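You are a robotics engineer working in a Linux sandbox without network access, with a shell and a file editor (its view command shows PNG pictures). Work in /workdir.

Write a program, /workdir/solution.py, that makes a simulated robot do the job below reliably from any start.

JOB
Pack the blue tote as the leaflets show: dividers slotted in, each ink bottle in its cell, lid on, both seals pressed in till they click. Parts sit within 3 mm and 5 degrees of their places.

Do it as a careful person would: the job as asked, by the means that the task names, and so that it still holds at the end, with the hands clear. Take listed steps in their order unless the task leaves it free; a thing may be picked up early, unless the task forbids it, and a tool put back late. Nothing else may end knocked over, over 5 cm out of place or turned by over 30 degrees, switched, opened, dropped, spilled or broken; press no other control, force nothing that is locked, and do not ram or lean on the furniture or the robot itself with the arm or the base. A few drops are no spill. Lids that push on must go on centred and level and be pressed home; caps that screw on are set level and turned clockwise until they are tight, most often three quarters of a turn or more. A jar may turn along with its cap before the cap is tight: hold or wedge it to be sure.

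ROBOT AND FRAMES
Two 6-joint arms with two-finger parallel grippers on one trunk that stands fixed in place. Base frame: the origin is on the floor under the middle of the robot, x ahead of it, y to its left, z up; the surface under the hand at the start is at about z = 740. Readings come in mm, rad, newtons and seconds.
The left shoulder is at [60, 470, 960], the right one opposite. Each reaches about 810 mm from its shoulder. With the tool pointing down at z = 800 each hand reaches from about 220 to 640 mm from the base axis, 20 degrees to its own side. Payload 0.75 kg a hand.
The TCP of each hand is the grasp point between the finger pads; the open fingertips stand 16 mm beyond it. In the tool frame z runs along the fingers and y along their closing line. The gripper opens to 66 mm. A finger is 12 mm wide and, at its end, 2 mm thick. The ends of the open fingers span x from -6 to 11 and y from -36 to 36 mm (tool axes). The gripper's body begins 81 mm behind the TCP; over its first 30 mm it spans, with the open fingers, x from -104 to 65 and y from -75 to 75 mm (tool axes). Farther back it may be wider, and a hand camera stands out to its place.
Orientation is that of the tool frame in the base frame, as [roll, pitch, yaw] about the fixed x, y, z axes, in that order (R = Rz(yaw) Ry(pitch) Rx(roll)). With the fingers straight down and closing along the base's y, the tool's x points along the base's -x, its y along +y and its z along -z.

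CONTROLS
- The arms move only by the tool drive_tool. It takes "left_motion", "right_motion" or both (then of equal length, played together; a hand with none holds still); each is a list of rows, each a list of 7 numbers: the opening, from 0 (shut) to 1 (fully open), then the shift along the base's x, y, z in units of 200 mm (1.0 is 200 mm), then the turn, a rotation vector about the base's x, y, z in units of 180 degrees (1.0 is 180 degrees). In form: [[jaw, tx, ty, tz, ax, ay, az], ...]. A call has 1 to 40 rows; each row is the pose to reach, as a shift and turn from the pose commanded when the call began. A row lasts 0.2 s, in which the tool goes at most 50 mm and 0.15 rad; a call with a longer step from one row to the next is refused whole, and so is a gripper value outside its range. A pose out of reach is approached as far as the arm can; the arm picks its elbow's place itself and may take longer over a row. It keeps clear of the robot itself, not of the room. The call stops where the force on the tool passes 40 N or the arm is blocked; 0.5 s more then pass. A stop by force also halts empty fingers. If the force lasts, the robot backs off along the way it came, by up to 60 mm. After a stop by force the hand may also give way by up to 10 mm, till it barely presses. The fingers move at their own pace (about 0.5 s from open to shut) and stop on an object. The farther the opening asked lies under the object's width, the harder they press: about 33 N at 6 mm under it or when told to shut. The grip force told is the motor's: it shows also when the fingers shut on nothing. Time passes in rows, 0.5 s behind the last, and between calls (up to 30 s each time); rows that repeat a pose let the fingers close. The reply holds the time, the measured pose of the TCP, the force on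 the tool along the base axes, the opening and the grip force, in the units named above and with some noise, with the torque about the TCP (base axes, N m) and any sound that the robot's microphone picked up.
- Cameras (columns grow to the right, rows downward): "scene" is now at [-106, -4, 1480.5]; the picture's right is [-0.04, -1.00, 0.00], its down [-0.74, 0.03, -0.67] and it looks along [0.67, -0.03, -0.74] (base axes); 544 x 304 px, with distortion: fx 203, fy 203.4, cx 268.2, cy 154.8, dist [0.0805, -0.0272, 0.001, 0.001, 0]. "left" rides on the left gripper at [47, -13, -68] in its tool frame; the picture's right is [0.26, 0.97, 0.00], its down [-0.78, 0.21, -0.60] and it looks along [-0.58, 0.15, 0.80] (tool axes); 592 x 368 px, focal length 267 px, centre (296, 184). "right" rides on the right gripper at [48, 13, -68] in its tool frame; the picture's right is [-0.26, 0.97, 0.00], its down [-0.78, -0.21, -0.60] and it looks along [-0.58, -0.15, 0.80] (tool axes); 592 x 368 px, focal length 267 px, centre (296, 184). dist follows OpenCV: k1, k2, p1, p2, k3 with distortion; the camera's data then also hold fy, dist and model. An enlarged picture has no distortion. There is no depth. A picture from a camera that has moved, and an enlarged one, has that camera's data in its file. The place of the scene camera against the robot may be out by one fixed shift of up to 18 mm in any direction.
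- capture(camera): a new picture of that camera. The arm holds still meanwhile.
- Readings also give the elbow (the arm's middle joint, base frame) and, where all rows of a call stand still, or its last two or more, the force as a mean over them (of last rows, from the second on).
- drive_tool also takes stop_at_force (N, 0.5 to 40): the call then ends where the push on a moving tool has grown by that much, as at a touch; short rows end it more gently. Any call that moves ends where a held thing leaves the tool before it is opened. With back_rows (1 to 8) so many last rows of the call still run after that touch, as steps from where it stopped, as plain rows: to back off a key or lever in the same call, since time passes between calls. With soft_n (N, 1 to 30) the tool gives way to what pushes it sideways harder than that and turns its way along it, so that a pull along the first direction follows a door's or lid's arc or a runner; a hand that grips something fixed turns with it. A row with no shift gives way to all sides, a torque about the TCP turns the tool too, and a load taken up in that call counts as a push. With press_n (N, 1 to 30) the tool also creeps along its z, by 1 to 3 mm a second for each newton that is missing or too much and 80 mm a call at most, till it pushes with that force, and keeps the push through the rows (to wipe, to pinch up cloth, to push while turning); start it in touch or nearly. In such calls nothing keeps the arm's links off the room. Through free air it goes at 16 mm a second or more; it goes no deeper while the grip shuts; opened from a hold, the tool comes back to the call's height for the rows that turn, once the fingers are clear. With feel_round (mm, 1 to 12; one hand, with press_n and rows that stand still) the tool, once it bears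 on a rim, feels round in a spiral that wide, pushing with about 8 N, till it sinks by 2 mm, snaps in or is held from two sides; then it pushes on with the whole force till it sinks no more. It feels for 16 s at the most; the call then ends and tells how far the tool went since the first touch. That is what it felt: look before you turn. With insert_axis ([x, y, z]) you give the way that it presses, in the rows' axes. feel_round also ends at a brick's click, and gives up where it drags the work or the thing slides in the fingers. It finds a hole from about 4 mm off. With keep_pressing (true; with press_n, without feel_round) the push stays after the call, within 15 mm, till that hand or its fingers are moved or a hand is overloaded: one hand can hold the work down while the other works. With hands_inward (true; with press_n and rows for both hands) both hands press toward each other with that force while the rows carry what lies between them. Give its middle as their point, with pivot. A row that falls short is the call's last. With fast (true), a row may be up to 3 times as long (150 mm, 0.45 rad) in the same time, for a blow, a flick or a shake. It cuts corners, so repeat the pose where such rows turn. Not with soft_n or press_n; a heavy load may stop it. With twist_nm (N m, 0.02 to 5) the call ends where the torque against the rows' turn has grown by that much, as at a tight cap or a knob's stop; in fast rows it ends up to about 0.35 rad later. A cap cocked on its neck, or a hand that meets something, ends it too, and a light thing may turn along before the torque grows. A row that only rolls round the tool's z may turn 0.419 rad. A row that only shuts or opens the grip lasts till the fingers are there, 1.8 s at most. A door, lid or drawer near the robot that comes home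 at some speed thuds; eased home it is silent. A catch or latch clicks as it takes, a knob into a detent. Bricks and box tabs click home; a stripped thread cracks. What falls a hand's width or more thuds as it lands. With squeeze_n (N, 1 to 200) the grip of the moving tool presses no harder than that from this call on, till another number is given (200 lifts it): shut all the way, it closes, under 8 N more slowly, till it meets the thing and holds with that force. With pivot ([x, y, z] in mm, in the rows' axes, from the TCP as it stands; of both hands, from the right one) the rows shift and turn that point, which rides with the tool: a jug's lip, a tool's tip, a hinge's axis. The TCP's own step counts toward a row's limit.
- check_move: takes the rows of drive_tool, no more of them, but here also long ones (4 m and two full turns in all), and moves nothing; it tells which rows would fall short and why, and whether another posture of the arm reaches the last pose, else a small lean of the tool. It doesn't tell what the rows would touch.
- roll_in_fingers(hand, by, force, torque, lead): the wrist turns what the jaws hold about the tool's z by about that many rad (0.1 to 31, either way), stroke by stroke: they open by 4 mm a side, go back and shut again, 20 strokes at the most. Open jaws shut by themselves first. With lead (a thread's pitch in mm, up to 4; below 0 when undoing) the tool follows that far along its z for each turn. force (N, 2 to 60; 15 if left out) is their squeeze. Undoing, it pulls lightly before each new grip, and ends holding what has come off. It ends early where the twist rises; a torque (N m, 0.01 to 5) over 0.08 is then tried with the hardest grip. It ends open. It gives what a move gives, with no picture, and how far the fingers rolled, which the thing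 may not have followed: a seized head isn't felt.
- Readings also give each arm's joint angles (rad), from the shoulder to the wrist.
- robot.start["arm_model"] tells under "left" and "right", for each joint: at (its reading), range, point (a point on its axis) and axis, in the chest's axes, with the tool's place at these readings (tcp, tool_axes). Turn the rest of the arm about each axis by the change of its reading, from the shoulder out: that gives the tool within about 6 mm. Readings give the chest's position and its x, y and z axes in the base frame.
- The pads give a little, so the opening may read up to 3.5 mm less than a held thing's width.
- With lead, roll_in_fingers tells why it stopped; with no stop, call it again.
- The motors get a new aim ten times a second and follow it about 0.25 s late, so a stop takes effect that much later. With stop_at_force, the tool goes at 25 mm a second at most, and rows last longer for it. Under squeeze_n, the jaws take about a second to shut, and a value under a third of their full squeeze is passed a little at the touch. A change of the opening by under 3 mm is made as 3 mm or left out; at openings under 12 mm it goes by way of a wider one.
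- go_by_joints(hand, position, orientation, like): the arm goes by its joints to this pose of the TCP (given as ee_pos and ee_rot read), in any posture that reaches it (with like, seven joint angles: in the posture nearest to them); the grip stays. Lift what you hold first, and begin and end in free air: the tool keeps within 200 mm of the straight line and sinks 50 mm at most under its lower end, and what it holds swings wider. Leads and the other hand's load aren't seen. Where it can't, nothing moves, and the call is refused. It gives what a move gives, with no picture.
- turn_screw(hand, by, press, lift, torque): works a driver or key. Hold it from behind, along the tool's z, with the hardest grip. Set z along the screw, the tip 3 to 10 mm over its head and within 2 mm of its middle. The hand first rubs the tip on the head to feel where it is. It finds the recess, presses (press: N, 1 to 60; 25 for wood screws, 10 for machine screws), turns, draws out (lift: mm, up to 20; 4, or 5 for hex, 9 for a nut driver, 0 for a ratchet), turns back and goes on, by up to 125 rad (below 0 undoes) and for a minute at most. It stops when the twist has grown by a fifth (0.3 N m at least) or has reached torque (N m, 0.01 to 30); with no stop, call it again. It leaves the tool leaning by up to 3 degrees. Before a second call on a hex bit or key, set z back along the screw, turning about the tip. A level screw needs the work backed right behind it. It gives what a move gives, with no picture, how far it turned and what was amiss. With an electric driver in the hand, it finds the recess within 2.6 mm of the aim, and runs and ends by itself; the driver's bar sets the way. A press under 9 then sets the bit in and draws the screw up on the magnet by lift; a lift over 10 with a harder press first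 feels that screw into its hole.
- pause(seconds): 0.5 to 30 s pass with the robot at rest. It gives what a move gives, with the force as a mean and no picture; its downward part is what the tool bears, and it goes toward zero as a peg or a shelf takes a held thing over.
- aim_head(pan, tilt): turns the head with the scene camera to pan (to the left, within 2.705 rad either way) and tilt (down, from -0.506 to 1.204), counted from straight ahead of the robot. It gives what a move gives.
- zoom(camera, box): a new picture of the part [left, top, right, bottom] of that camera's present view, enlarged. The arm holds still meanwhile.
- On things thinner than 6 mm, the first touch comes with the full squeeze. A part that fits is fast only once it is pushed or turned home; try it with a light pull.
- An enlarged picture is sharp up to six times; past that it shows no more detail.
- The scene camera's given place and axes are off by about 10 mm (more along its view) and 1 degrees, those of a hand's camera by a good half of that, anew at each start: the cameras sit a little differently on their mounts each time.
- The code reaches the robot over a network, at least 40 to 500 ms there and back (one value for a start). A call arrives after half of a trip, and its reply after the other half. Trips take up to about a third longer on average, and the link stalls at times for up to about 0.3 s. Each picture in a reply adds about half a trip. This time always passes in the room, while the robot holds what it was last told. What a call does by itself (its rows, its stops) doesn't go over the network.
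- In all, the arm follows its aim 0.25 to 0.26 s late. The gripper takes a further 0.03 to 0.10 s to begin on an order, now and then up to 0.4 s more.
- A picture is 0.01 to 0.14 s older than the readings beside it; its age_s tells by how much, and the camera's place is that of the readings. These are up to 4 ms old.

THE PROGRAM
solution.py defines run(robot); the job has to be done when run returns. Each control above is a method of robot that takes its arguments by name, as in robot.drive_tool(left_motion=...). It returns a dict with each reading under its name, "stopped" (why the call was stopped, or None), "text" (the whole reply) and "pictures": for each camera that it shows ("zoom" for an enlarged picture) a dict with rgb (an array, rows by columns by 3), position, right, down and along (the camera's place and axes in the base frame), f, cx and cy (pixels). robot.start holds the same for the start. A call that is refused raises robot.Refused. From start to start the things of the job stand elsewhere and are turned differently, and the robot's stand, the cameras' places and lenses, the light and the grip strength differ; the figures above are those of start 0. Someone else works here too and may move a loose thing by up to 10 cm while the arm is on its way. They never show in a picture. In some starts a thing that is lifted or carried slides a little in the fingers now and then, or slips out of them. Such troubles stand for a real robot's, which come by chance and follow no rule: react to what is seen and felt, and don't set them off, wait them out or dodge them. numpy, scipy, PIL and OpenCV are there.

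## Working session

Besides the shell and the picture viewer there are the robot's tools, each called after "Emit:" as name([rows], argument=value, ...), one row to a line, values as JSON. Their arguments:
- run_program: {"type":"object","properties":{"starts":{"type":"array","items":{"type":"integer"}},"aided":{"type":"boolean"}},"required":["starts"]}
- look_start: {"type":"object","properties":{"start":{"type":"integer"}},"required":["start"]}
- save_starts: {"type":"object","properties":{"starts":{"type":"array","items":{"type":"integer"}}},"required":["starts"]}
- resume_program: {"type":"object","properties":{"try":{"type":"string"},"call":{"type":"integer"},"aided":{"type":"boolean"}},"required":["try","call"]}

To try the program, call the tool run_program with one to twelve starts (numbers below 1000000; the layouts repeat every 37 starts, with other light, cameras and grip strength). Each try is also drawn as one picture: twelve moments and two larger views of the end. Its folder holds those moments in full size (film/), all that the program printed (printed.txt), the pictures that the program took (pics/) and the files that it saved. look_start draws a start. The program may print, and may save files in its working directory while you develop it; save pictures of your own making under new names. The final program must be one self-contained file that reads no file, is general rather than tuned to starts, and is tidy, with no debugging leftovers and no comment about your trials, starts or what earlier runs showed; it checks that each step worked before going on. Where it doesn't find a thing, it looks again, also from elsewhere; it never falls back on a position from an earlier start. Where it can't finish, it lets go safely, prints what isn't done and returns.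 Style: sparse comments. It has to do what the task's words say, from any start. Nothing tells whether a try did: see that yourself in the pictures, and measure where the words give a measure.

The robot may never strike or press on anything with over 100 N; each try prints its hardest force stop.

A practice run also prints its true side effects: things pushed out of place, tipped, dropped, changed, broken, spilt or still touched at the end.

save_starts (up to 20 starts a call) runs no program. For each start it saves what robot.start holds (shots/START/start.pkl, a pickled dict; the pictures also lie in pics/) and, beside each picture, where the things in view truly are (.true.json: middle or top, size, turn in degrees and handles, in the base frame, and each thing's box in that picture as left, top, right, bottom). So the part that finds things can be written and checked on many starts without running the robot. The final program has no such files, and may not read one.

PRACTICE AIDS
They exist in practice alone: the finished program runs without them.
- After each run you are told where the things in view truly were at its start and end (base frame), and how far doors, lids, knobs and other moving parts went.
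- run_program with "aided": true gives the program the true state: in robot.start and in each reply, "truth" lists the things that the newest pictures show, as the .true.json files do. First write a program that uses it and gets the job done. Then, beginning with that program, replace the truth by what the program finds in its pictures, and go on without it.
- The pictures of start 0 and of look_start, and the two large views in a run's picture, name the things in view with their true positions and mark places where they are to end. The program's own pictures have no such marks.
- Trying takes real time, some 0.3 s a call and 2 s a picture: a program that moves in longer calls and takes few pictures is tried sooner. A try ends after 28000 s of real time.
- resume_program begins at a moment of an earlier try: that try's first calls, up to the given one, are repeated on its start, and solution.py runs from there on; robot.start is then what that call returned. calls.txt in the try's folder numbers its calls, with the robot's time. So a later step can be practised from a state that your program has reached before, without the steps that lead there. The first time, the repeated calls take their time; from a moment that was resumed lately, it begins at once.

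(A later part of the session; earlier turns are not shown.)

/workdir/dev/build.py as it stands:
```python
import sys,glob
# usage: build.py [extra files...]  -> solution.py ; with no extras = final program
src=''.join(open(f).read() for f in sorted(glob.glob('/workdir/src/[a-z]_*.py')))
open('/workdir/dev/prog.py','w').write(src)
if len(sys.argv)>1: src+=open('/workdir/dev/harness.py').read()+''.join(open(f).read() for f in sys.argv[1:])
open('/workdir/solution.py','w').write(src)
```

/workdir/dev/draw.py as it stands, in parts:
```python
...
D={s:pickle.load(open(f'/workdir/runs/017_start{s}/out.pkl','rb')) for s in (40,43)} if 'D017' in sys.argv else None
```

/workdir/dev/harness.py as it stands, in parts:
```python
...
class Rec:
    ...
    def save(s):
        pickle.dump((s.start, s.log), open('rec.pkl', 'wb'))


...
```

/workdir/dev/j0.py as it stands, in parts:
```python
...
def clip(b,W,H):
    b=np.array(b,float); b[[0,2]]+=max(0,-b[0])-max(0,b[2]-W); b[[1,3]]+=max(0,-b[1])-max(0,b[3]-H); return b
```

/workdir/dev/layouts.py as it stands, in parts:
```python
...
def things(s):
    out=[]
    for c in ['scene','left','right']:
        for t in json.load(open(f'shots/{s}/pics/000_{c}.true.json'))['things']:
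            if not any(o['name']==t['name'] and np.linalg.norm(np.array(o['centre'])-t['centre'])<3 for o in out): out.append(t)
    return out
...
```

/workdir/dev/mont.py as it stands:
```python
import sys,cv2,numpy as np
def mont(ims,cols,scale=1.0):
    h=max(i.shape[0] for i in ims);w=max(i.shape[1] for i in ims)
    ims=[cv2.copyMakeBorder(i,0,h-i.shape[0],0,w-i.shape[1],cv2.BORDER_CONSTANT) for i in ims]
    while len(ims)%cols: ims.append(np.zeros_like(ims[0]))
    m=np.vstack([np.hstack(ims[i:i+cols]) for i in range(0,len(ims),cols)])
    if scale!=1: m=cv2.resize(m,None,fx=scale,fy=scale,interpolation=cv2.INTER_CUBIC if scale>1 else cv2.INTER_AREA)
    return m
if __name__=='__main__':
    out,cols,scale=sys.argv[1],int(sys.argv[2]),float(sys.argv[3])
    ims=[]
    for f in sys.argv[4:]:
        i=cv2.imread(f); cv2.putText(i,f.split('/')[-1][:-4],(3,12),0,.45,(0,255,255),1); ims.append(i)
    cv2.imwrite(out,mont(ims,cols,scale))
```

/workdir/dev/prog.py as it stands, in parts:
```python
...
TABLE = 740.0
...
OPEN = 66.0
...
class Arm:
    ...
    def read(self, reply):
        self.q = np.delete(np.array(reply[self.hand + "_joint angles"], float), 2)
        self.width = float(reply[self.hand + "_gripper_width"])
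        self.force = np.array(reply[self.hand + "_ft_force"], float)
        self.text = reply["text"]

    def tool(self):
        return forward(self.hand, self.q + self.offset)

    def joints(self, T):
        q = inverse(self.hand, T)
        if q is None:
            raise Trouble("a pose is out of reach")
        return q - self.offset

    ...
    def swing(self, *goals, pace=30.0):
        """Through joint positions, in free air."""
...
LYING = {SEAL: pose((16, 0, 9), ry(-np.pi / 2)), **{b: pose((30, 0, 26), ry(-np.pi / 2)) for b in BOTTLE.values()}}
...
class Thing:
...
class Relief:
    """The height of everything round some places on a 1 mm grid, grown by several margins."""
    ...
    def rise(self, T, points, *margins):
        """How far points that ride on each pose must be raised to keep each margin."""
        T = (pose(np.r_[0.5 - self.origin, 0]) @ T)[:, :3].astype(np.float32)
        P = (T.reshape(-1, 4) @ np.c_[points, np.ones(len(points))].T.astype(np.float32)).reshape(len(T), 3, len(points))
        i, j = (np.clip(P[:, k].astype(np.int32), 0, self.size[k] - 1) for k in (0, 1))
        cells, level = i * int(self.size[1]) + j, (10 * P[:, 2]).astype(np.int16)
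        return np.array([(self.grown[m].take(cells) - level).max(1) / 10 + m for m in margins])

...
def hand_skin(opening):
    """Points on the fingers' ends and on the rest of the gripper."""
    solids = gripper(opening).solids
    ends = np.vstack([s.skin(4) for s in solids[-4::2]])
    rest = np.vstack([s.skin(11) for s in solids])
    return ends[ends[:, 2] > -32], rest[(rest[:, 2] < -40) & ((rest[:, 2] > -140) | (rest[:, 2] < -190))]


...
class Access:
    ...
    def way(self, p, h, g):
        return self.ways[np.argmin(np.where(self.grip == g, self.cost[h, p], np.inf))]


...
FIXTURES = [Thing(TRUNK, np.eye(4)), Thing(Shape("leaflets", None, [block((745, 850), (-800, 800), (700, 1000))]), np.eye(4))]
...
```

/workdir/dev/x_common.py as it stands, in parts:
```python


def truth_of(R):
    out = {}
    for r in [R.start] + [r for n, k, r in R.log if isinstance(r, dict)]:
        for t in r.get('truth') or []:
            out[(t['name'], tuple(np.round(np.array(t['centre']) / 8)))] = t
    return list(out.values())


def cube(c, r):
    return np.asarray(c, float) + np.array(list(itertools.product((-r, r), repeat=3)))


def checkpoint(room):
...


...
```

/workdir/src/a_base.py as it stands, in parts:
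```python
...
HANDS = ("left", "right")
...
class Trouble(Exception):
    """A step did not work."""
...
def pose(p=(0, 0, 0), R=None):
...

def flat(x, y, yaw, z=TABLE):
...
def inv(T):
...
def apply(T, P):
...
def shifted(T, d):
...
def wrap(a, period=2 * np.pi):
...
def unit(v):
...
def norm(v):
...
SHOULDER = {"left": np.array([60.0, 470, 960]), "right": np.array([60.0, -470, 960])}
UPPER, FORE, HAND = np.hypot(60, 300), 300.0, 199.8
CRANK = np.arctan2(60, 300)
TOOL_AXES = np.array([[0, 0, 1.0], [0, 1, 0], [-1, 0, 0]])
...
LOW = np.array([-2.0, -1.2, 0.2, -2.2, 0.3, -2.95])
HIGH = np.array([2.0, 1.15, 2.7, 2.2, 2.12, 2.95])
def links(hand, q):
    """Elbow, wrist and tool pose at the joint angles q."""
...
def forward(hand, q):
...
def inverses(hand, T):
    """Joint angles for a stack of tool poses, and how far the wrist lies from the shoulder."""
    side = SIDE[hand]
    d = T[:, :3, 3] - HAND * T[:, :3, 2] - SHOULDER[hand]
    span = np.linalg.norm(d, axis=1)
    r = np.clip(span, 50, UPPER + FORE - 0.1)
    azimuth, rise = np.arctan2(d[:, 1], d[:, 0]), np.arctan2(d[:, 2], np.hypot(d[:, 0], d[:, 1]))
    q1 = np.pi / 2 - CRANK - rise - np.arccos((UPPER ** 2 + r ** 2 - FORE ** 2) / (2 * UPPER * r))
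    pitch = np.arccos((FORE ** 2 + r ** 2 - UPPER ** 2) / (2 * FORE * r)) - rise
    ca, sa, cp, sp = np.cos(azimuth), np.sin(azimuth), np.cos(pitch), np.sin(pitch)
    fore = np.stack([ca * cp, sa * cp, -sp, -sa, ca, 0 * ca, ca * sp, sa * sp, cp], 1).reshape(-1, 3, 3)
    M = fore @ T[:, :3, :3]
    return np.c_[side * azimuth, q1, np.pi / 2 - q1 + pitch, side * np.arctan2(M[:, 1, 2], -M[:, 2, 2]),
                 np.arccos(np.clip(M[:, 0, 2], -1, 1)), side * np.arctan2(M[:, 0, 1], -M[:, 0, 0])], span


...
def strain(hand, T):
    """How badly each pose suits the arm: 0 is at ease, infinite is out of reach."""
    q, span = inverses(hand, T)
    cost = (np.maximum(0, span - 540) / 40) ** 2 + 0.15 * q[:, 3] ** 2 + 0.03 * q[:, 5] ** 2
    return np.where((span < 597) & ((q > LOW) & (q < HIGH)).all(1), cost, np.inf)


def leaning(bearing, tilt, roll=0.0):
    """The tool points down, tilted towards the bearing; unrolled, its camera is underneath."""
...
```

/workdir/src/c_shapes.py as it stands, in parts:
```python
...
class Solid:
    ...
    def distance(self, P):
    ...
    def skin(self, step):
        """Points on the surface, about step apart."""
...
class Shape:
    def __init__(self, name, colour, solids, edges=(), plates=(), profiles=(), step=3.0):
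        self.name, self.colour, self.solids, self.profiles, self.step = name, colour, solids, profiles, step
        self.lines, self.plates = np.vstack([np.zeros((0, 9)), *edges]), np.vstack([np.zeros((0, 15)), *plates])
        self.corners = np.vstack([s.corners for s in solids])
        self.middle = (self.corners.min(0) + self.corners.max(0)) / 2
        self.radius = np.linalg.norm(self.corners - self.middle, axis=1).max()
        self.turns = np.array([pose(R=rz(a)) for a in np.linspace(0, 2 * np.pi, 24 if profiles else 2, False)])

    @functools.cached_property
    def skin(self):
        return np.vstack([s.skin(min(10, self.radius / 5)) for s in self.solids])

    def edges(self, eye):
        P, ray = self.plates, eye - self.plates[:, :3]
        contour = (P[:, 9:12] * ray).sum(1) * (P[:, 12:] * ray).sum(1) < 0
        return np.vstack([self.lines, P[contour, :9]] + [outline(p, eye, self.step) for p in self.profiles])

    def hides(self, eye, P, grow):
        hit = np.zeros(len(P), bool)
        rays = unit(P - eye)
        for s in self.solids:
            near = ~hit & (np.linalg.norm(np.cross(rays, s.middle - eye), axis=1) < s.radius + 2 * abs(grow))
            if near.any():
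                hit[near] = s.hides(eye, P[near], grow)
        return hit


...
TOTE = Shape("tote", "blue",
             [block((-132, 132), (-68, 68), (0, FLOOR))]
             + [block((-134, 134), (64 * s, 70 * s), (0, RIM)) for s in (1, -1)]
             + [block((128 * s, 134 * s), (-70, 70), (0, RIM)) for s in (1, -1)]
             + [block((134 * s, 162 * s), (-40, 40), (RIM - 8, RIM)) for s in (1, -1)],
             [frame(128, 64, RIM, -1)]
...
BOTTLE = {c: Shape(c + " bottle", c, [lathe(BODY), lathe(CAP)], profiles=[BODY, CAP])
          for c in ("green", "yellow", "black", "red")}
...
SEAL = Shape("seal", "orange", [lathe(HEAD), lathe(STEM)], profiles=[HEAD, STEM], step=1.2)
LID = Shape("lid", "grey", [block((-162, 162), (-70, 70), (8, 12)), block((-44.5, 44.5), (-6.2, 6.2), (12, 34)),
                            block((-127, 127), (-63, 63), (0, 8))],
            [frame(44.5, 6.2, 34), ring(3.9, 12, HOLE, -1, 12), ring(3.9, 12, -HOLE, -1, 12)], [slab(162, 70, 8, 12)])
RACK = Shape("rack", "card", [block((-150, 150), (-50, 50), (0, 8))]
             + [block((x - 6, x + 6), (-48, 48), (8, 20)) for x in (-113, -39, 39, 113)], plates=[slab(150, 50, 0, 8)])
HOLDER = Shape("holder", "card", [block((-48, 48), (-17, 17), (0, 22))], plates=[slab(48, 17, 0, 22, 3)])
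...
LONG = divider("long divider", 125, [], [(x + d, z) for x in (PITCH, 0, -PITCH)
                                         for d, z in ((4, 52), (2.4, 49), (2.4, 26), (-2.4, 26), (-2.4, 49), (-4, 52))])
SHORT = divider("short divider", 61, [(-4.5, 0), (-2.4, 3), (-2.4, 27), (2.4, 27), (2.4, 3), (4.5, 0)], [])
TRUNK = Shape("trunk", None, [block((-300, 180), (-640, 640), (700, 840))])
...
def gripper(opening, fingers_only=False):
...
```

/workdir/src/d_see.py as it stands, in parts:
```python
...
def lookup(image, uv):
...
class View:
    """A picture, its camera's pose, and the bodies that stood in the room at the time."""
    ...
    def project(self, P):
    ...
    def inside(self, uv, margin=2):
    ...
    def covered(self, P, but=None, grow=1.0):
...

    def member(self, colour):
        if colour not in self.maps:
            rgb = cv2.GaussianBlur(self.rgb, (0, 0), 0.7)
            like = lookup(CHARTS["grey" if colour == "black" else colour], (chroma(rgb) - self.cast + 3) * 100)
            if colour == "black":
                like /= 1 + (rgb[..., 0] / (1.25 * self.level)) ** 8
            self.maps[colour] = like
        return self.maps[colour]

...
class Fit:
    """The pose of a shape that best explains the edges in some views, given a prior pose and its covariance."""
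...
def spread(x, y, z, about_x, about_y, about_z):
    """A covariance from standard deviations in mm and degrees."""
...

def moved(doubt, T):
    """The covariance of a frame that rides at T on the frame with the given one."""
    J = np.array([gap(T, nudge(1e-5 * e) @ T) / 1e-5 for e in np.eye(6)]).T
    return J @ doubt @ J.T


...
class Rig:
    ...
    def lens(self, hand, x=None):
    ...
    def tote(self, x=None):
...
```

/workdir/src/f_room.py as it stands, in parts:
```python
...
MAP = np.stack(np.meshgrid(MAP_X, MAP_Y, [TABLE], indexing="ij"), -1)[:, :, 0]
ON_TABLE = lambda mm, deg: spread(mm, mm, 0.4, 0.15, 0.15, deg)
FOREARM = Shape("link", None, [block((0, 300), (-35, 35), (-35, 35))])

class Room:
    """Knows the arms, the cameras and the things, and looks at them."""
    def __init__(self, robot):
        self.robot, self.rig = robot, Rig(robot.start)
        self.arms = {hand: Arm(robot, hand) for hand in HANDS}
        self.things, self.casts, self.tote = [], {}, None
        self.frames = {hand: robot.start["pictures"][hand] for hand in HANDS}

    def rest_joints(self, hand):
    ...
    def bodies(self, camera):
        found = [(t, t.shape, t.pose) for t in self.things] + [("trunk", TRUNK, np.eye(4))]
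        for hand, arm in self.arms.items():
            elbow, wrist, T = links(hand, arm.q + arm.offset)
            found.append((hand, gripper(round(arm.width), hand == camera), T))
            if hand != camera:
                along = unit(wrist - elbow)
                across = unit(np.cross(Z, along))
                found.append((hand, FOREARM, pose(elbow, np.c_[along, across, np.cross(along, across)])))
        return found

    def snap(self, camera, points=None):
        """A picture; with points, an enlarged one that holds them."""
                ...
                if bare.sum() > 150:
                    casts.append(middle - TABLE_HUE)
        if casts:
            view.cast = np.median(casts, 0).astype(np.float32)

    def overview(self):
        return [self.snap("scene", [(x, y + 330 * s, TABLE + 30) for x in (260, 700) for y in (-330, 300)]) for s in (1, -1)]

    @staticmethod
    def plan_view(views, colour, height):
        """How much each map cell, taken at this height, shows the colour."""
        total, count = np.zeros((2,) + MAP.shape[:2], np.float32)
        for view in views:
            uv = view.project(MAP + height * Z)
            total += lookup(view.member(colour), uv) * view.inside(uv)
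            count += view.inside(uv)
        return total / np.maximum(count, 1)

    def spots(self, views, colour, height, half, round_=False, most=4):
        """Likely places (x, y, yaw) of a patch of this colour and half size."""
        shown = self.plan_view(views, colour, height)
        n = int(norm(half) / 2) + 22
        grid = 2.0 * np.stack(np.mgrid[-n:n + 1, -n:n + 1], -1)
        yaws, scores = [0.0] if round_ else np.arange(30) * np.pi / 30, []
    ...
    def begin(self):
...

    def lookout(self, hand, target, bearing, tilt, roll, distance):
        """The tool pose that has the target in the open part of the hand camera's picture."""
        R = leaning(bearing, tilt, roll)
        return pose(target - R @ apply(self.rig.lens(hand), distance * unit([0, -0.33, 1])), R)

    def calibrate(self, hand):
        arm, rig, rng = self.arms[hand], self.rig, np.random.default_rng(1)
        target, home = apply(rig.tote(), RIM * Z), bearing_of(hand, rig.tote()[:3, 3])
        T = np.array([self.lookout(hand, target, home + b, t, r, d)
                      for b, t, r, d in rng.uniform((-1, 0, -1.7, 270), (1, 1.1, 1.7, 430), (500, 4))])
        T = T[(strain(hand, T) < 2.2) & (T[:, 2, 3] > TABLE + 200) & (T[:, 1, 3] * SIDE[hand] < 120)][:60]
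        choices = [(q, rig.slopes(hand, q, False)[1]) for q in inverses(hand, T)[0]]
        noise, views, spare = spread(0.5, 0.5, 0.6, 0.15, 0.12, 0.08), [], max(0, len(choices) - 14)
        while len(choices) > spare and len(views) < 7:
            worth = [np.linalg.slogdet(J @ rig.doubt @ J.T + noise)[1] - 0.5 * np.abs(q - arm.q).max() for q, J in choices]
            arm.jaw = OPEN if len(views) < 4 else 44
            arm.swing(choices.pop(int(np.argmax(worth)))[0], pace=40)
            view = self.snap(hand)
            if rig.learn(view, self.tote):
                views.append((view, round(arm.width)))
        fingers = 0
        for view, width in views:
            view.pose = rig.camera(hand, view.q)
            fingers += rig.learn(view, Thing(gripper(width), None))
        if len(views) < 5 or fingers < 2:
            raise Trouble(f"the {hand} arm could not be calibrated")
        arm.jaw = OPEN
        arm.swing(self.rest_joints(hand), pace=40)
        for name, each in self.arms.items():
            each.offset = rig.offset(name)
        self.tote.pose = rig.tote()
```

```bash
cd /workdir && python - <<'E'
s=open('src/a_base.py').read()
s=s.replace('''    q, span = inverses(hand, T)
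    cost = (np.maximum(0, span - 540) / 40) ** 2 + 0.15 * q[:, 3] ** 2 + 0.03 * q[:, 5] ** 2
    return np.where((span < 597) & ((q > LOW) & (q < HIGH)).all(1), cost, np.inf)
''','''    d = T[:, :3, 3] - HAND * T[:, :3, 2] - SHOULDER[hand]
    near, cost = np.einsum("ij,ij->i", d, d) < 597 ** 2, np.full(len(T), np.inf, np.float32)
    q, span = inverses(hand, T[near].astype(np.float32))
    ease = (np.maximum(0, span - 540) / 40) ** 2 + 0.15 * q[:, 3] ** 2 + 0.03 * q[:, 5] ** 2
    cost[near] = np.where(((q > LOW) & (q < HIGH)).all(1), ease, np.inf)
    return cost


def within_reach(hand, T, span=585):
    d = T[:3, 3] - HAND * T[:3, 2] - SHOULDER[hand]
    return shifted(T, -unit(d) * max(0, norm(d) - span))
''')
s=s.replace('''    d = T[:, :3, 3] - HAND * T[:, :3, 2] - SHOULDER[hand]
    span = np.linalg.norm(d, axis=1)''','''    d = T[:, :3, 3] - HAND * T[:, :3, 2] - SHOULDER[hand].astype(T.dtype)
    span = np.sqrt(np.einsum("ij,ij->i", d, d))''')
s=s.replace("UPPER, FORE, HAND = np.hypot(60, 300), 300.0, 199.8\nCRANK = np.arctan2(60, 300)","UPPER, FORE, HAND = float(np.hypot(60, 300)), 300.0, 199.8\nCRANK = float(np.arctan2(60, 300))")
open('src/a_base.py','w').write(s)

s=open('src/d_see.py').read()
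s=s.replace('''            if colour == "black":
                like /= 1 + (rgb[..., 0] / (1.25 * self.level)) ** 8
''','''            if colour == "black":
                like = np.maximum(like / (1 + (rgb[..., 0] / (1.5 * self.level)) ** 8), 1 / (1 + (rgb.max(2) / (0.3 * self.level)) ** 6))
''')
s=s.replace('''def moved(doubt, T):''','''def resting(thing, mm, deg, lean=0.15):
    """The covariance, in its own frame, of a thing that may have slid and turned on a level surface."""
    return moved(spread(mm, mm, 0.6, lean, lean, deg), inv(pose(apply(thing.pose, thing.shape.middle))) @ thing.pose)


def moved(doubt, T):''')
open('src/d_see.py','w').write(s)

s=open('src/f_room.py').read()
s=s.replace('ON_TABLE = lambda mm, deg: spread(mm, mm, 0.4, 0.15, 0.15, deg)\n','''SLOTS = [(LONG, flat(0, 36, 0, 8))] + [(SHORT, flat(x, y, 0, 8)) for x, y in ((-78, 0), (78, 0), (-78, -36), (78, -36))]
# For each kind of thing: how many, and the height, half size and roundness of the patch that it shows from above.
KINDS = {TOTE: (1, 50, (135, 100), False), RACK: (1, 25, (150, 60), False), LID: (1, 12, (162, 70), False),
         HOLDER: (1, 20, (48, 20), False), **{b: (2, 52, (26, 26), True) for b in BOTTLE.values()},
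         SEAL: (2, 10, (11, 11), True)}
''')
s=s.replace('''    @staticmethod
    def plan_view(views, colour, height):
        """How much each map cell, taken at this height, shows the colour."""
        total, count = np.zeros((2,) + MAP.shape[:2], np.float32)
        for view in views:
            uv = view.project(MAP + height * Z)
            total += lookup(view.member(colour), uv) * view.inside(uv)
''','''    def plan_view(self, views, colour, height):
        """How much each map cell, taken at this height, shows the colour where no known body accounts for it."""
        total, count = np.zeros((2,) + MAP.shape[:2], np.float32)
        for view in views:
            uv, shown = view.project(MAP + height * Z), view.member(colour).copy()
            for owner, shape, T in [b for b in view.bodies if isinstance(b[0], str)] + [(t, t.shape, t.pose) for t in self.things]:
                if shape.colour == colour or colour in ("grey", "black") and shape.colour in (None, "grey", "black", "blue"):
                    for solid in shape.solids:
                        view.blot(shown, apply(T, solid.corners))
            total += lookup(shown, uv) * view.inside(uv)
''')
s=s.replace('''    def lookout(self, hand, target, bearing, tilt, roll, distance):
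        """The tool pose that has the target in the open part of the hand camera's picture."""
        R = leaning(bearing, tilt, roll)
''','''    def lookout(self, hand, target, R, distance):
        """The tool pose that has the target in the open part of the hand camera's picture."""
''')
s=s.replace('self.lookout(hand, target, home + b, t, r, d)','self.lookout(hand, target, leaning(home + b, t, r), d)')
s=s.replace('''        self.things, self.casts, self.tote = [], {}, None
''','''        self.things, self.casts, self.tote, self.held, self.last = [], {}, None, {}, None
''')
s=s.replace('''        found = [(t, t.shape, t.pose) for t in self.things] + [("trunk", TRUNK, np.eye(4))]
''','''        for hand, (thing, grip) in self.held.items():
            thing.pose = self.arms[hand].tool() @ inv(grip)
        found = [(t, t.shape, t.pose) for t in self.things] + [("trunk", TRUNK, np.eye(4))]
''')
s+='''
    def travel(self, arm, goal, pace=35.0):
        """Takes the tool to the goal, high enough to clear everything on the way."""
        hand, start = arm.hand, arm.tool()
        points, load = np.vstack(hand_skin(round(max(arm.jaw, arm.width))))[::3], None
        if hand in self.held:
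            load, grip = self.held[hand]
            points = np.vstack([points, apply(inv(grip), load.shape.skin)])
        relief = Relief([t for t in self.things if t is not load] + FIXTURES, [flat(x, y, 0) for x in (0, 900) for y in (-900, 900)])
        lows = [apply(T, points)[:, 2].min() for T in (start, goal)]
        for level in np.arange(min(lows), 1100, 12):
            a, b = (arm.joints(within_reach(hand, shifted(T, (level - low) * Z)) if level > low else T) for T, low in zip((start, goal), lows))
            T = np.array([forward(hand, q + arm.offset) for q in np.linspace(a, b, int(np.abs(b - a).max() / 0.04) + 2)])
            if relief.rise(T, points, 16).max() <= 0:
                break
        stops = [q for q, low in zip((a, b), lows) if level > low + 1]
        if not arm.swing(*stops, arm.joints(goal), pace=pace):
            raise Trouble("the arm was stopped")

    def rest(self, hand):
        arm = self.arms[hand]
        if np.abs(arm.q - self.rest_joints(hand)).max() > 0.05:
            self.travel(arm, forward(hand, self.rest_joints(hand) + arm.offset), 45)

    def vantage(self, hand, points, choices, but=None):
        """Of (tool pose, cost) choices, the best one from which the hand's camera sees the points."""
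        T, cost = np.array([c[0] for c in choices]), np.array([c[1] for c in choices])
        cost = cost + strain(hand, T)
        T, cost = T[cost < np.inf], cost[cost < np.inf]
        if not len(T):
            return None
        cost += np.where(Relief(self.things + FIXTURES, T).rise(T, np.vstack(hand_skin(OPEN))[::3], 16)[0] < 0, 0, np.inf)
        for other, arm in self.arms.items():
            if other != hand:
                body = np.linspace(arm.tool()[:3, 3], links(other, arm.q)[1], 4)
                apart = [np.linalg.norm(T[:, None, :3, 3] - back * T[:, None, :3, 2] - body, axis=2).min(1) for back in (0, 100, 200)]
                cost[np.min(apart, 0) < 210] = np.inf
        view, best, bound = View(self.frames[hand], hand), None, np.inf
        still = [b for b in self.bodies(hand) if b[0] != hand]
        for i in np.argsort(cost)[:40]:
            if cost[i] >= bound:
                break
            view.pose, view.bodies = T[i] @ self.rig.lens(hand), still + [(hand, gripper(round(self.arms[hand].jaw), True), T[i])]
            seen = (view.inside(view.project(points), 8) & ~view.covered(points, but)).mean()
            if cost[i] + 8 * (1 - seen) < bound and seen > 0.3:
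                best, bound = T[i], cost[i] + 8 * (1 - seen)
        return best

    def refit(self, thing, views, doubt):
        """Fits the thing near its pose, and moves it there if it is really seen."""
        fit = Fit(thing.shape, thing.pose, doubt, views, thing)
        if fit.share < 0.45 or fit.count < 14 or self.coverage(thing, fit.pose, views) < 0.3:
            return None
        thing.pose = fit.pose
        return fit

    @staticmethod
    def coverage(thing, T, views):
        """How much of the thing's visible surface, at the pose T, has its colour."""
        P, shown = apply(T, thing.shape.core), []
        for view in views:
            seen = view.inside(view.project(P)) & ~view.covered(P, thing)
            if seen.any():
                shown += list(lookup(view.member(thing.shape.colour), view.project(P[seen])[None])[0])
        return np.mean(shown) if shown else 0.0

    def close_up(self, thing, camera="scene", margin=12):
        corners = thing.shape.corners
        return self.snap(camera, apply(thing.pose, corners + margin * np.sign(corners - thing.shape.middle)))

    def stirred(self, thing, views):
        """Whether the picture has changed where the thing stands."""
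        P, changes = apply(thing.pose, thing.shape.skin), []
        for old, new in zip(self.last, views):
            seen = new.inside(new.project(P)) & ~new.covered(P, thing) & ~old.covered(P, thing)
            if seen.any():
                a, b = (lookup(cv2.blur(v.rgb, (3, 3)), new.project(P[seen])[None])[0] / v.level for v in (old, new))
                changes += list(np.abs(a - b).max(1) > 0.1 + 0.15 * np.minimum(a, b).max(1))
        return len(changes) > 0.25 * len(P) and np.mean(changes) > 0.15

    def lacking(self):
        counts = {**{shape: kind[0] for shape, kind in KINDS.items()}, LONG: 1, SHORT: 3}
        return [shape for shape, n in counts.items() if sum(t.shape is shape for t in self.things) < n]

    def adopt(self, shape, guesses, doubt, camera):
        """Looks closely at a likely place and takes in the best fitting guess."""
        view, found = self.close_up(Thing(shape, guesses[0]), camera, 25), []
        view.bodies = self.bodies(camera)
        for T in guesses:
            thing = Thing(shape, T)
            if self.refit(thing, [view], resting(thing, *doubt)):
                fit = self.refit(thing, [view], resting(thing, 2, 3))
                found += [(fit.share + self.coverage(thing, thing.pose, [view]), thing)] if fit else []
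        for score, thing in sorted(found, key=lambda f: -f[0])[:1]:
            middle = apply(thing.pose, shape.middle)
            if score > 1.1 and not any(s.distance(apply(inv(t.pose), middle)) < 1 for t in self.things for s in t.shape.solids):
                self.things.append(thing)

    def seek(self, views):
        """Looks in these views for whatever is not known."""
        camera = views[0].camera
        for shape in self.lacking():
            if shape in KINDS:
                for x, y, yaw in self.spots(views, shape.colour, *KINDS[shape][1:]):
                    if shape in self.lacking():
                        guesses = [flat(x, y, a) @ LYING[SEAL] for a in np.arange(8) * np.pi / 4] if shape is SEAL else \\
                            [flat(x, y, wrap(yaw + np.pi / 2, np.pi) - np.pi / 2)]
                        self.adopt(shape, guesses, (5, 16) if shape is SEAL else (11, 4), camera)
            else:
                for rack in [t for t in self.things if t.shape is RACK]:
                    for kind, at in SLOTS:
                        if kind is shape and shape in self.lacking() and all(norm((t.pose - rack.pose @ at)[:3, 3]) > 15 for t in self.things):
                            self.adopt(shape, [rack.pose @ at], (1.5, 0.7), camera)

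    def survey(self):
        """Brings the places of all things up to date."""
        for hand in HANDS:
            self.rest(hand)
        views = self.overview()
        for thing in list(self.things):
            if self.last and thing.place is None and self.stirred(thing, views):
                if not self.refit(thing, [self.close_up(thing)], resting(thing, 5, 4)):
                    self.things.remove(thing)
        self.last = views
        self.seek(views)
'''
open('src/f_room.py','w').write(s)
s=open('src/d_see.py').read()
s=s.replace('''    def member(self, colour):''','''    def blot(self, image, P):
        """Clears the image where the convex body with these corners shows."""
        C = apply(inv(self.pose), P)
        ahead, behind = C[C[:, 2] > 10], C[C[:, 2] <= 10]
        if len(ahead):
            C = np.vstack([ahead] + [a + (b - a) * (a[2] - 10) / (a[2] - b[2]) for a in ahead for b in behind])
            uv = self.centre + self.f * C[:, :2] / C[:, 2:]
            outline = cv2.convexHull(np.clip(uv, -30000, 30000).astype(np.int32))
            cv2.fillConvexPoly(image, outline, 0)
            cv2.polylines(image, [outline], True, 0, 3)

    def member(self, colour):''')
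open('src/d_see.py','w').write(s)
s=open('src/c_shapes.py').read()
s=s.replace('''    def edges(self, eye):''','''    @functools.cached_property
    def core(self):
        """Points a little inside the surface."""
        P = np.vstack([s.middle + 0.7 * (s.skin(self.radius / 5) - s.middle) for s in self.solids])
        return P[::len(P) // 120 + 1]

    def edges(self, eye):''')
open('src/c_shapes.py','w').write(s)
E
cat >> dev/x_common.py <<'E'


def compare(room, R):
    """errors of the world model against the newest truth"""
    out = []
    tr = R.truth or []
    for t in room.things:
        key = {'rack': 'rack', 'holder': 'holder', 'lid': 'lid', 'tote': 'blue', 'seal': 'orange'}.get(t.name, t.name.split()[0])
        c = apply(t.pose, t.shape.middle)
        near = [np.array(o['centre']) for o in tr if key in o['name']]
        if near: out.append('%s%s' % (t.name[:3], (c - min(near, key=lambda p: norm(p - c))).round().astype(int)))
    return ' '.join(out)
E
cat > dev/x_3.py <<'E'
def run(robot):
    R=Rec(robot)
    try:
        room=Room(R); room.begin(); room.tote.pose=room.rig.tote()
        t0=time.process_time(); room.survey(); print('lacking',[s.name for s in room.lacking()],len(R.log),round(time.process_time()-t0))
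    except Exception: traceback.print_exc()
    R.save()
E
python dev/build.py dev/x_common.py dev/x_3.py; cd dev; python - <<'E'
import pickle
d=pickle.load(open('colstat.pkl','rb')); print(type(d), len(d)); print(d[0] if isinstance(d,list) else list(d.items())[0])
E
```

```text
<class 'list'> 12
('runs/009_start39/log.pkl', array([[ 7.99060063e-04, -7.41148705e-01,  6.71340419e-01,
        -1.00587542e+02],
       [-9.99880907e-01, -1.09389277e-02, -1.08862910e-02,
         5.71342358e-01],
       [ 1.54121048e-02, -6.71251768e-01, -7.41069181e-01,
         1.46190685e+03],
       [ 0.00000000e+00,  0.00000000e+00,  0.00000000e+00,
         1.00000000e+00]]), [{'name': 'blue tote', 'centre': [540.0, 50.0, 783.0], 'size': [324.0, 140.0, 86.0], 'yaw': -90.0, 'tilt': 0, 'foot_top_z': [740.0, 826.0]}, {'name': 'long divider', 'centre': [423.0, 58.0, 774.0], 'size': [250.0, 4.0, 52.0], 'yaw': -96.0, 'tilt': 0, 'foot_top_z': [748.0, 800.0]}, {'name': 'short divider', 'centre': [395.0, 139.0, 774.0], 'size': [122.0, 4.0, 52.0], 'yaw': -96.0, 'tilt': 0, 'foot_top_z': [748.0, 800.0]}, {'name': 'short divider', 'centre': [378.0, -16.0, 774.0], 'size': [122.0, 4.0, 52.0], 'yaw': -96.0, 'tilt': 0, 'foot_top_z': [748.0, 800.0]}, {'name': 'short divider', 'centre': [359.0, 143.0, 774.0], 'size': [122.0, 4.0, 52.0], 'yaw': -96.0, 'tilt': 0, 'foot_top_z': [748.0, 800.0]}, {'name': 'red ink bottle', 'centre': [605.0, 394.0, 776.0], 'size': [52.0, 52.0, 73.0], 'yaw': 12.0, 'tilt': 0, 'foot_top_z': [740.0, 813.0]}, {'name': 'black ink bottle', 'centre': [339.0, 277.0, 776.0], 'size': [52.0, 52.0, 73.0], 'yaw': -81.0, 'tilt': 0, 'foot_top_z': [740.0, 813.0]}, {'name': 'yellow ink bottle', 'centre': [657.0, 276.0, 776.0], 'size': [52.0, 52.0, 73.0], 'yaw': 145.0, 'tilt': 0, 'foot_top_z':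 [740.0, 813.0]}, {'name': 'green ink bottle', 'centre': [561.0, 259.0, 776.0], 'size': [52.0, 52.0, 73.0], 'yaw': -88.0, 'tilt': 0, 'foot_top_z': [740.0, 813.0]}, {'name': 'green ink bottle', 'centre': [661.0, 179.0, 776.0], 'size': [52.0, 52.0, 73.0], 'yaw': 138.0, 'tilt': 0, 'foot_top_z': [740.0, 813.0]}, {'name': 'yellow ink bottle', 'centre': [422.0, 431.0, 776.0], 'size': [52.0, 52.0, 73.0], 'yaw': 41.0, 'tilt': 0, 'foot_top_z': [740.0, 813.0]}, {'name': 'black ink bottle', 'centre': [525.0, 503.0, 776.0], 'size': [52.0, 52.0, 73.0], 'yaw': 18.0, 'tilt': 0, 'foot_top_z': [740.0, 813.0]}, {'name': 'red ink bottle', 'centre': [508.0, 341.0, 776.0], 'size': [52.0, 52.0, 73.0], 'yaw': -87.0, 'tilt': 0, 'foot_top_z': [740.0, 813.0]}, {'name': 'grey tote lid', 'centre': [499.0, -338.0, 757.0], 'size': [324.0, 140.0, 34.0], 'yaw': -146.0, 'tilt': 0, 'foot_top_z': [740.0, 774.0]}, {'name': 'orange seal', 'centre': [289.0, 79.0, 749.0], 'size': [18.0, 18.0, 32.0], 'yaw': 2.0, 'tilt': 91, 'foot_top_z': [740.0, 758.0]}, {'name': 'orange seal', 'centre': [543.0, -157.0, 749.0], 'size': [18.0, 18.0, 32.0], 'yaw': 151.0, 'tilt': 91, 'foot_top_z': [740.0, 758.0]}], array([103.625,  89.875,  85.75 ]), [('blue', array([150.  , 187.75, 221.75])), ('blue', array([139.75, 182.  , 219.5 ])), ('blue', array([42.  , 62.75, 82.25])), ('blue', array([19.5, 22.5, 27. ])), ('blue', array([33.25, 51.5 , 69.5 ])), ('blue', array([29.5 , 41.25, 51.25])), ('card', array([56.  , 45.75, 26.  ])), ('card', array([63.25, 53.25, 31.75])), ('card', array([56.  , 46.5 , 27.75])), ('card', array([53.75, 44.5 , 24.75])), ('card', array([81.75, 66.  , 38.75])), ('card', array([80.75, 65.25, 39.25])), ('card', array([75. , 60.5, 38. ])), ('card', array([75.25, 61.25, 37.5 ])), ('red', array([230.75, 120.25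, 125.25])), ('red', array([168.  ,  71.75,  69.5 ])), ('red', array([103.75,  25.75,  20.75])), ('red', array([150.25,  86.  ,  84.  ])), ('red', array([214.5 , 137.75, 144.  ])), ('black', array([79.25, 91.  , 98.5 ])), ('black', array([68.75, 75.5 , 76.  ])), ('black', array([15.25, 15.5 , 16.5 ])), ('black', array([81.75, 71.  , 72.  ])), ('black', array([115.5 , 132.25, 141.  ])), ('yellow', array([250.75, 238.  , 108.75])), ('yellow', array([197.25, 175.75,  66.  ])), ('yellow', array([128.  , 104.25,  11.  ])), ('yellow', array([194.25, 179.  ,  92.25])), ('yellow', array([224.5 , 210.75, 114.75])), ('green', array([116.25, 204.25, 158.  ])), ('green', array([ 79.  , 142.75,  97.5 ])), ('green', array([21.75, 70.  , 33.75])), ('green', array([ 90.  , 119.  ,  91.75])), ('green', array([134.5, 194.5, 169. ])), ('green', array([103.25, 179.5 , 139.5 ])), ('green', array([110.25, 141.5 , 160.75])), ('green', array([17.75, 67.75, 33.5 ])), ('green', array([ 68.75, 126.75,  84.75])), ('green', array([ 76.5 , 133.25, 100.25])), ('yellow', array([254.75, 254.5 ,  97.75])), ('yellow', array([191.75, 174.  ,  74.25])), ('yellow', array([111.75,  90.25,   6.5 ])), ('yellow', array([163.25, 141.25,  58.25])), ('yellow', array([253.5 , 249.5 , 147.75])), ('black', array([72.  , 81.5 , 89.25])), ('black', array([68.  , 72.75, 73.5 ])), ('black', array([22.75, 20.25, 20.25])), ('black', array([96.5 , 82.25, 82.  ])), ('black', array([122.75, 139.  , 149.  ])), ('red', array([243.  , 125.75, 130.  ])), ('red', array([173.25,  83.75,  82.  ])), ('red', array([100.75,  22.25,  19.75])), ('red', array([155.75,  75.5 ,  73.75])), ('red', array([239.5 , 163.25, 172.25])), ('grey', array([105.  , 119.25, 124.  ])), ('grey', array([102.75, 115.  , 120.25])), ('grey', array([110.75, 126.5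 , 133.75])), ('grey', array([115.5 , 132.  , 137.75])), ('grey', array([ 89.75, 103.5 , 108.  ])), ('grey', array([115.  , 131.  , 137.75])), ('orange', array([118.75,  48.5 ,  13.25])), ('orange', array([249.75, 162.5 , 124.5 ])), ('table', array([93.  , 71.  , 66.75])), ('table', array([114.25,  87.25,  83.25])), ('table', array([127.75,  99.  ,  95.75])), ('table', array([126.25,  99.5 ,  96.75])), ('table', array([119.5 ,  95.25,  93.  ])), ('table', array([127.  ,  99.75,  96.  ])), ('table', array([128.25,  97.25,  94.  ])), ('table', array([131. , 100.5,  97. ])), ('table', array([90.25, 69.  , 65.25])), ('table', array([124.5 ,  97.25,  93.5 ])), ('table', array([124.5 ,  99.25,  97.  ])), ('table', array([108.25,  88.  ,  85.25])), ('table', array([100.  ,  78.  ,  73.75])), ('table', array([120.75,  92.25,  90.75])), ('table', array([128.25,  98.  ,  94.25])), ('table', array([54.25, 43.  , 41.25])), ('table', array([122.75,  96.75,  93.  ])), ('table', array([125. , 102. , 101.5])), ('table', array([76.25, 60.  , 57.75])), ('table', array([25.75, 25.5 , 26.  ])), ('table', array([117.5 ,  88.75,  84.75])), ('table', array([81.  , 85.  , 89.25])), ('table', array([124.  ,  98.75,  96.75])), ('table', array([108.75,  81.25,  77.5 ])), ('table', array([122.25,  97.5 ,  94.75])), ('table', array([123.  ,  96.25,  93.75])), ('table', array([107.  ,  81.  ,  76.75])), ('table', array([84.5 , 70.  , 68.25])), ('table', array([138., 120., 103.])), ('table', array([131.  ,  99.5 ,  96.25])), ('table', array([123.5 ,  92.75,  89.25])), ('table', array([128.5 , 106.75, 107.25])), ('table', array([123.75,  96.75,  94.  ])), ('table', array([125.  ,  93.5 ,  89.25])), ('table', array([98.5 , 74.25, 69.5 ])), ('table', array([131.5 , 110.5 , 109.75])), ('table', array([107.5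,  90. ,  89.5])), ('table', array([116.75,  90.  ,  86.  ])), ('table', array([131.25, 110.25, 109.75])), ('table', array([112.25,  94.75,  95.  ])), ('table', array([108.25,  82.25,  80.  ])), ('table', array([100.  ,  85.5 ,  85.25])), ('table', array([121.25, 103.25, 103.  ])), ('table', array([98.5 , 94.75, 82.  ])), ('table', array([111.75,  87.5 ,  85.  ])), ('table', array([129.75, 111.5 , 112.5 ])), ('table', array([114.5 ,  92.25,  90.  ])), ('table', array([123.5 ,  94.5 ,  91.25])), ('table', array([105.  ,  79.75,  74.5 ])), ('table', array([110.5 ,  94.  ,  94.75])), ('table', array([89.5, 71. , 68. ])), ('table', array([123.25,  96.25,  94.25])), ('table', array([105.5 ,  78.25,  73.25])), ('table', array([122.75, 107.5 , 109.25])), ('table', array([72.25, 62.25, 58.75])), ('table', array([104.25,  75.5 ,  69.  ])), ('table', array([106.75,  92.5 ,  91.  ])), ('table', array([94.5 , 82.75, 83.  ])), ('table', array([103.75,  75.  ,  67.25])), ('table', array([118.25,  94.5 ,  93.  ])), ('table', array([120.25,  94.75,  92.75])), ('table', array([101.25,  73.5 ,  67.5 ])), ('table', array([121.5 ,  99.5 ,  97.25])), ('table', array([120.25,  96.5 ,  94.75])), ('table', array([116.  ,  95.5 ,  93.25])), ('table', array([102.5 ,  79.25,  77.  ])), ('table', array([101.  ,  72.  ,  65.25])), ('table', array([98.25, 71.75, 67.25])), ('table', array([97.  , 97.5 , 92.25])), ('table', array([95.25, 68.5 , 62.5 ])), ('table', array([98.25, 70.25, 64.25])), ('table', array([95.75, 81.5 , 82.  ])), ('table', array([111.25,  88.75,  86.75]))])
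```

```bash
cd /workdir && cat > dev/x_3.py <<'E'
def run(robot):
    R=Rec(robot)
    try:
        room=Room(R); room.begin(); room.tote.pose=room.rig.tote()
        V=room.overview()
        for x in (290,430,570,690):
            for y in np.arange(-600,601,200): V.append(room.snap('scene',np.array([(x,y-150,TABLE+20),(x,y+150,TABLE+20)])))
        pickle.dump((room.rig,room.frames,room.casts,{h:a.q for h,a in room.arms.items()},[dict(rgb=v.rgb.astype(np.uint8),f=v.f,c=v.centre,pose=v.pose) for v in V],truth_of(R),R.start),open('mosaic.pkl','wb'))
    except Exception: traceback.print_exc()
E
python dev/build.py dev/x_common.py dev/x_3.py; cd dev; python - <<'E'
import sys; sys.argv.append('D017')
from draw import *
for t,v in D[40][0][:5]:
    if v.camera=='scene': print(t,round(v.f),v.centre,v.pose[:3,2],v.size)
E
```

```text
over 588 [522.9 119.1] [ 0.66 -0.01 -0.75] [544 307]
over 588 [ 28.5 132.3] [ 0.66 -0.01 -0.75] [544 307]
green 1138 [914.6 124.1] [ 0.66 -0.01 -0.75] [544 307]
yellow 1127 [521.3 264.5] [ 0.66 -0.01 -0.75] [544 307]
black 1127 [701.9 215.5] [ 0.66 -0.01 -0.75] [544 307]
```

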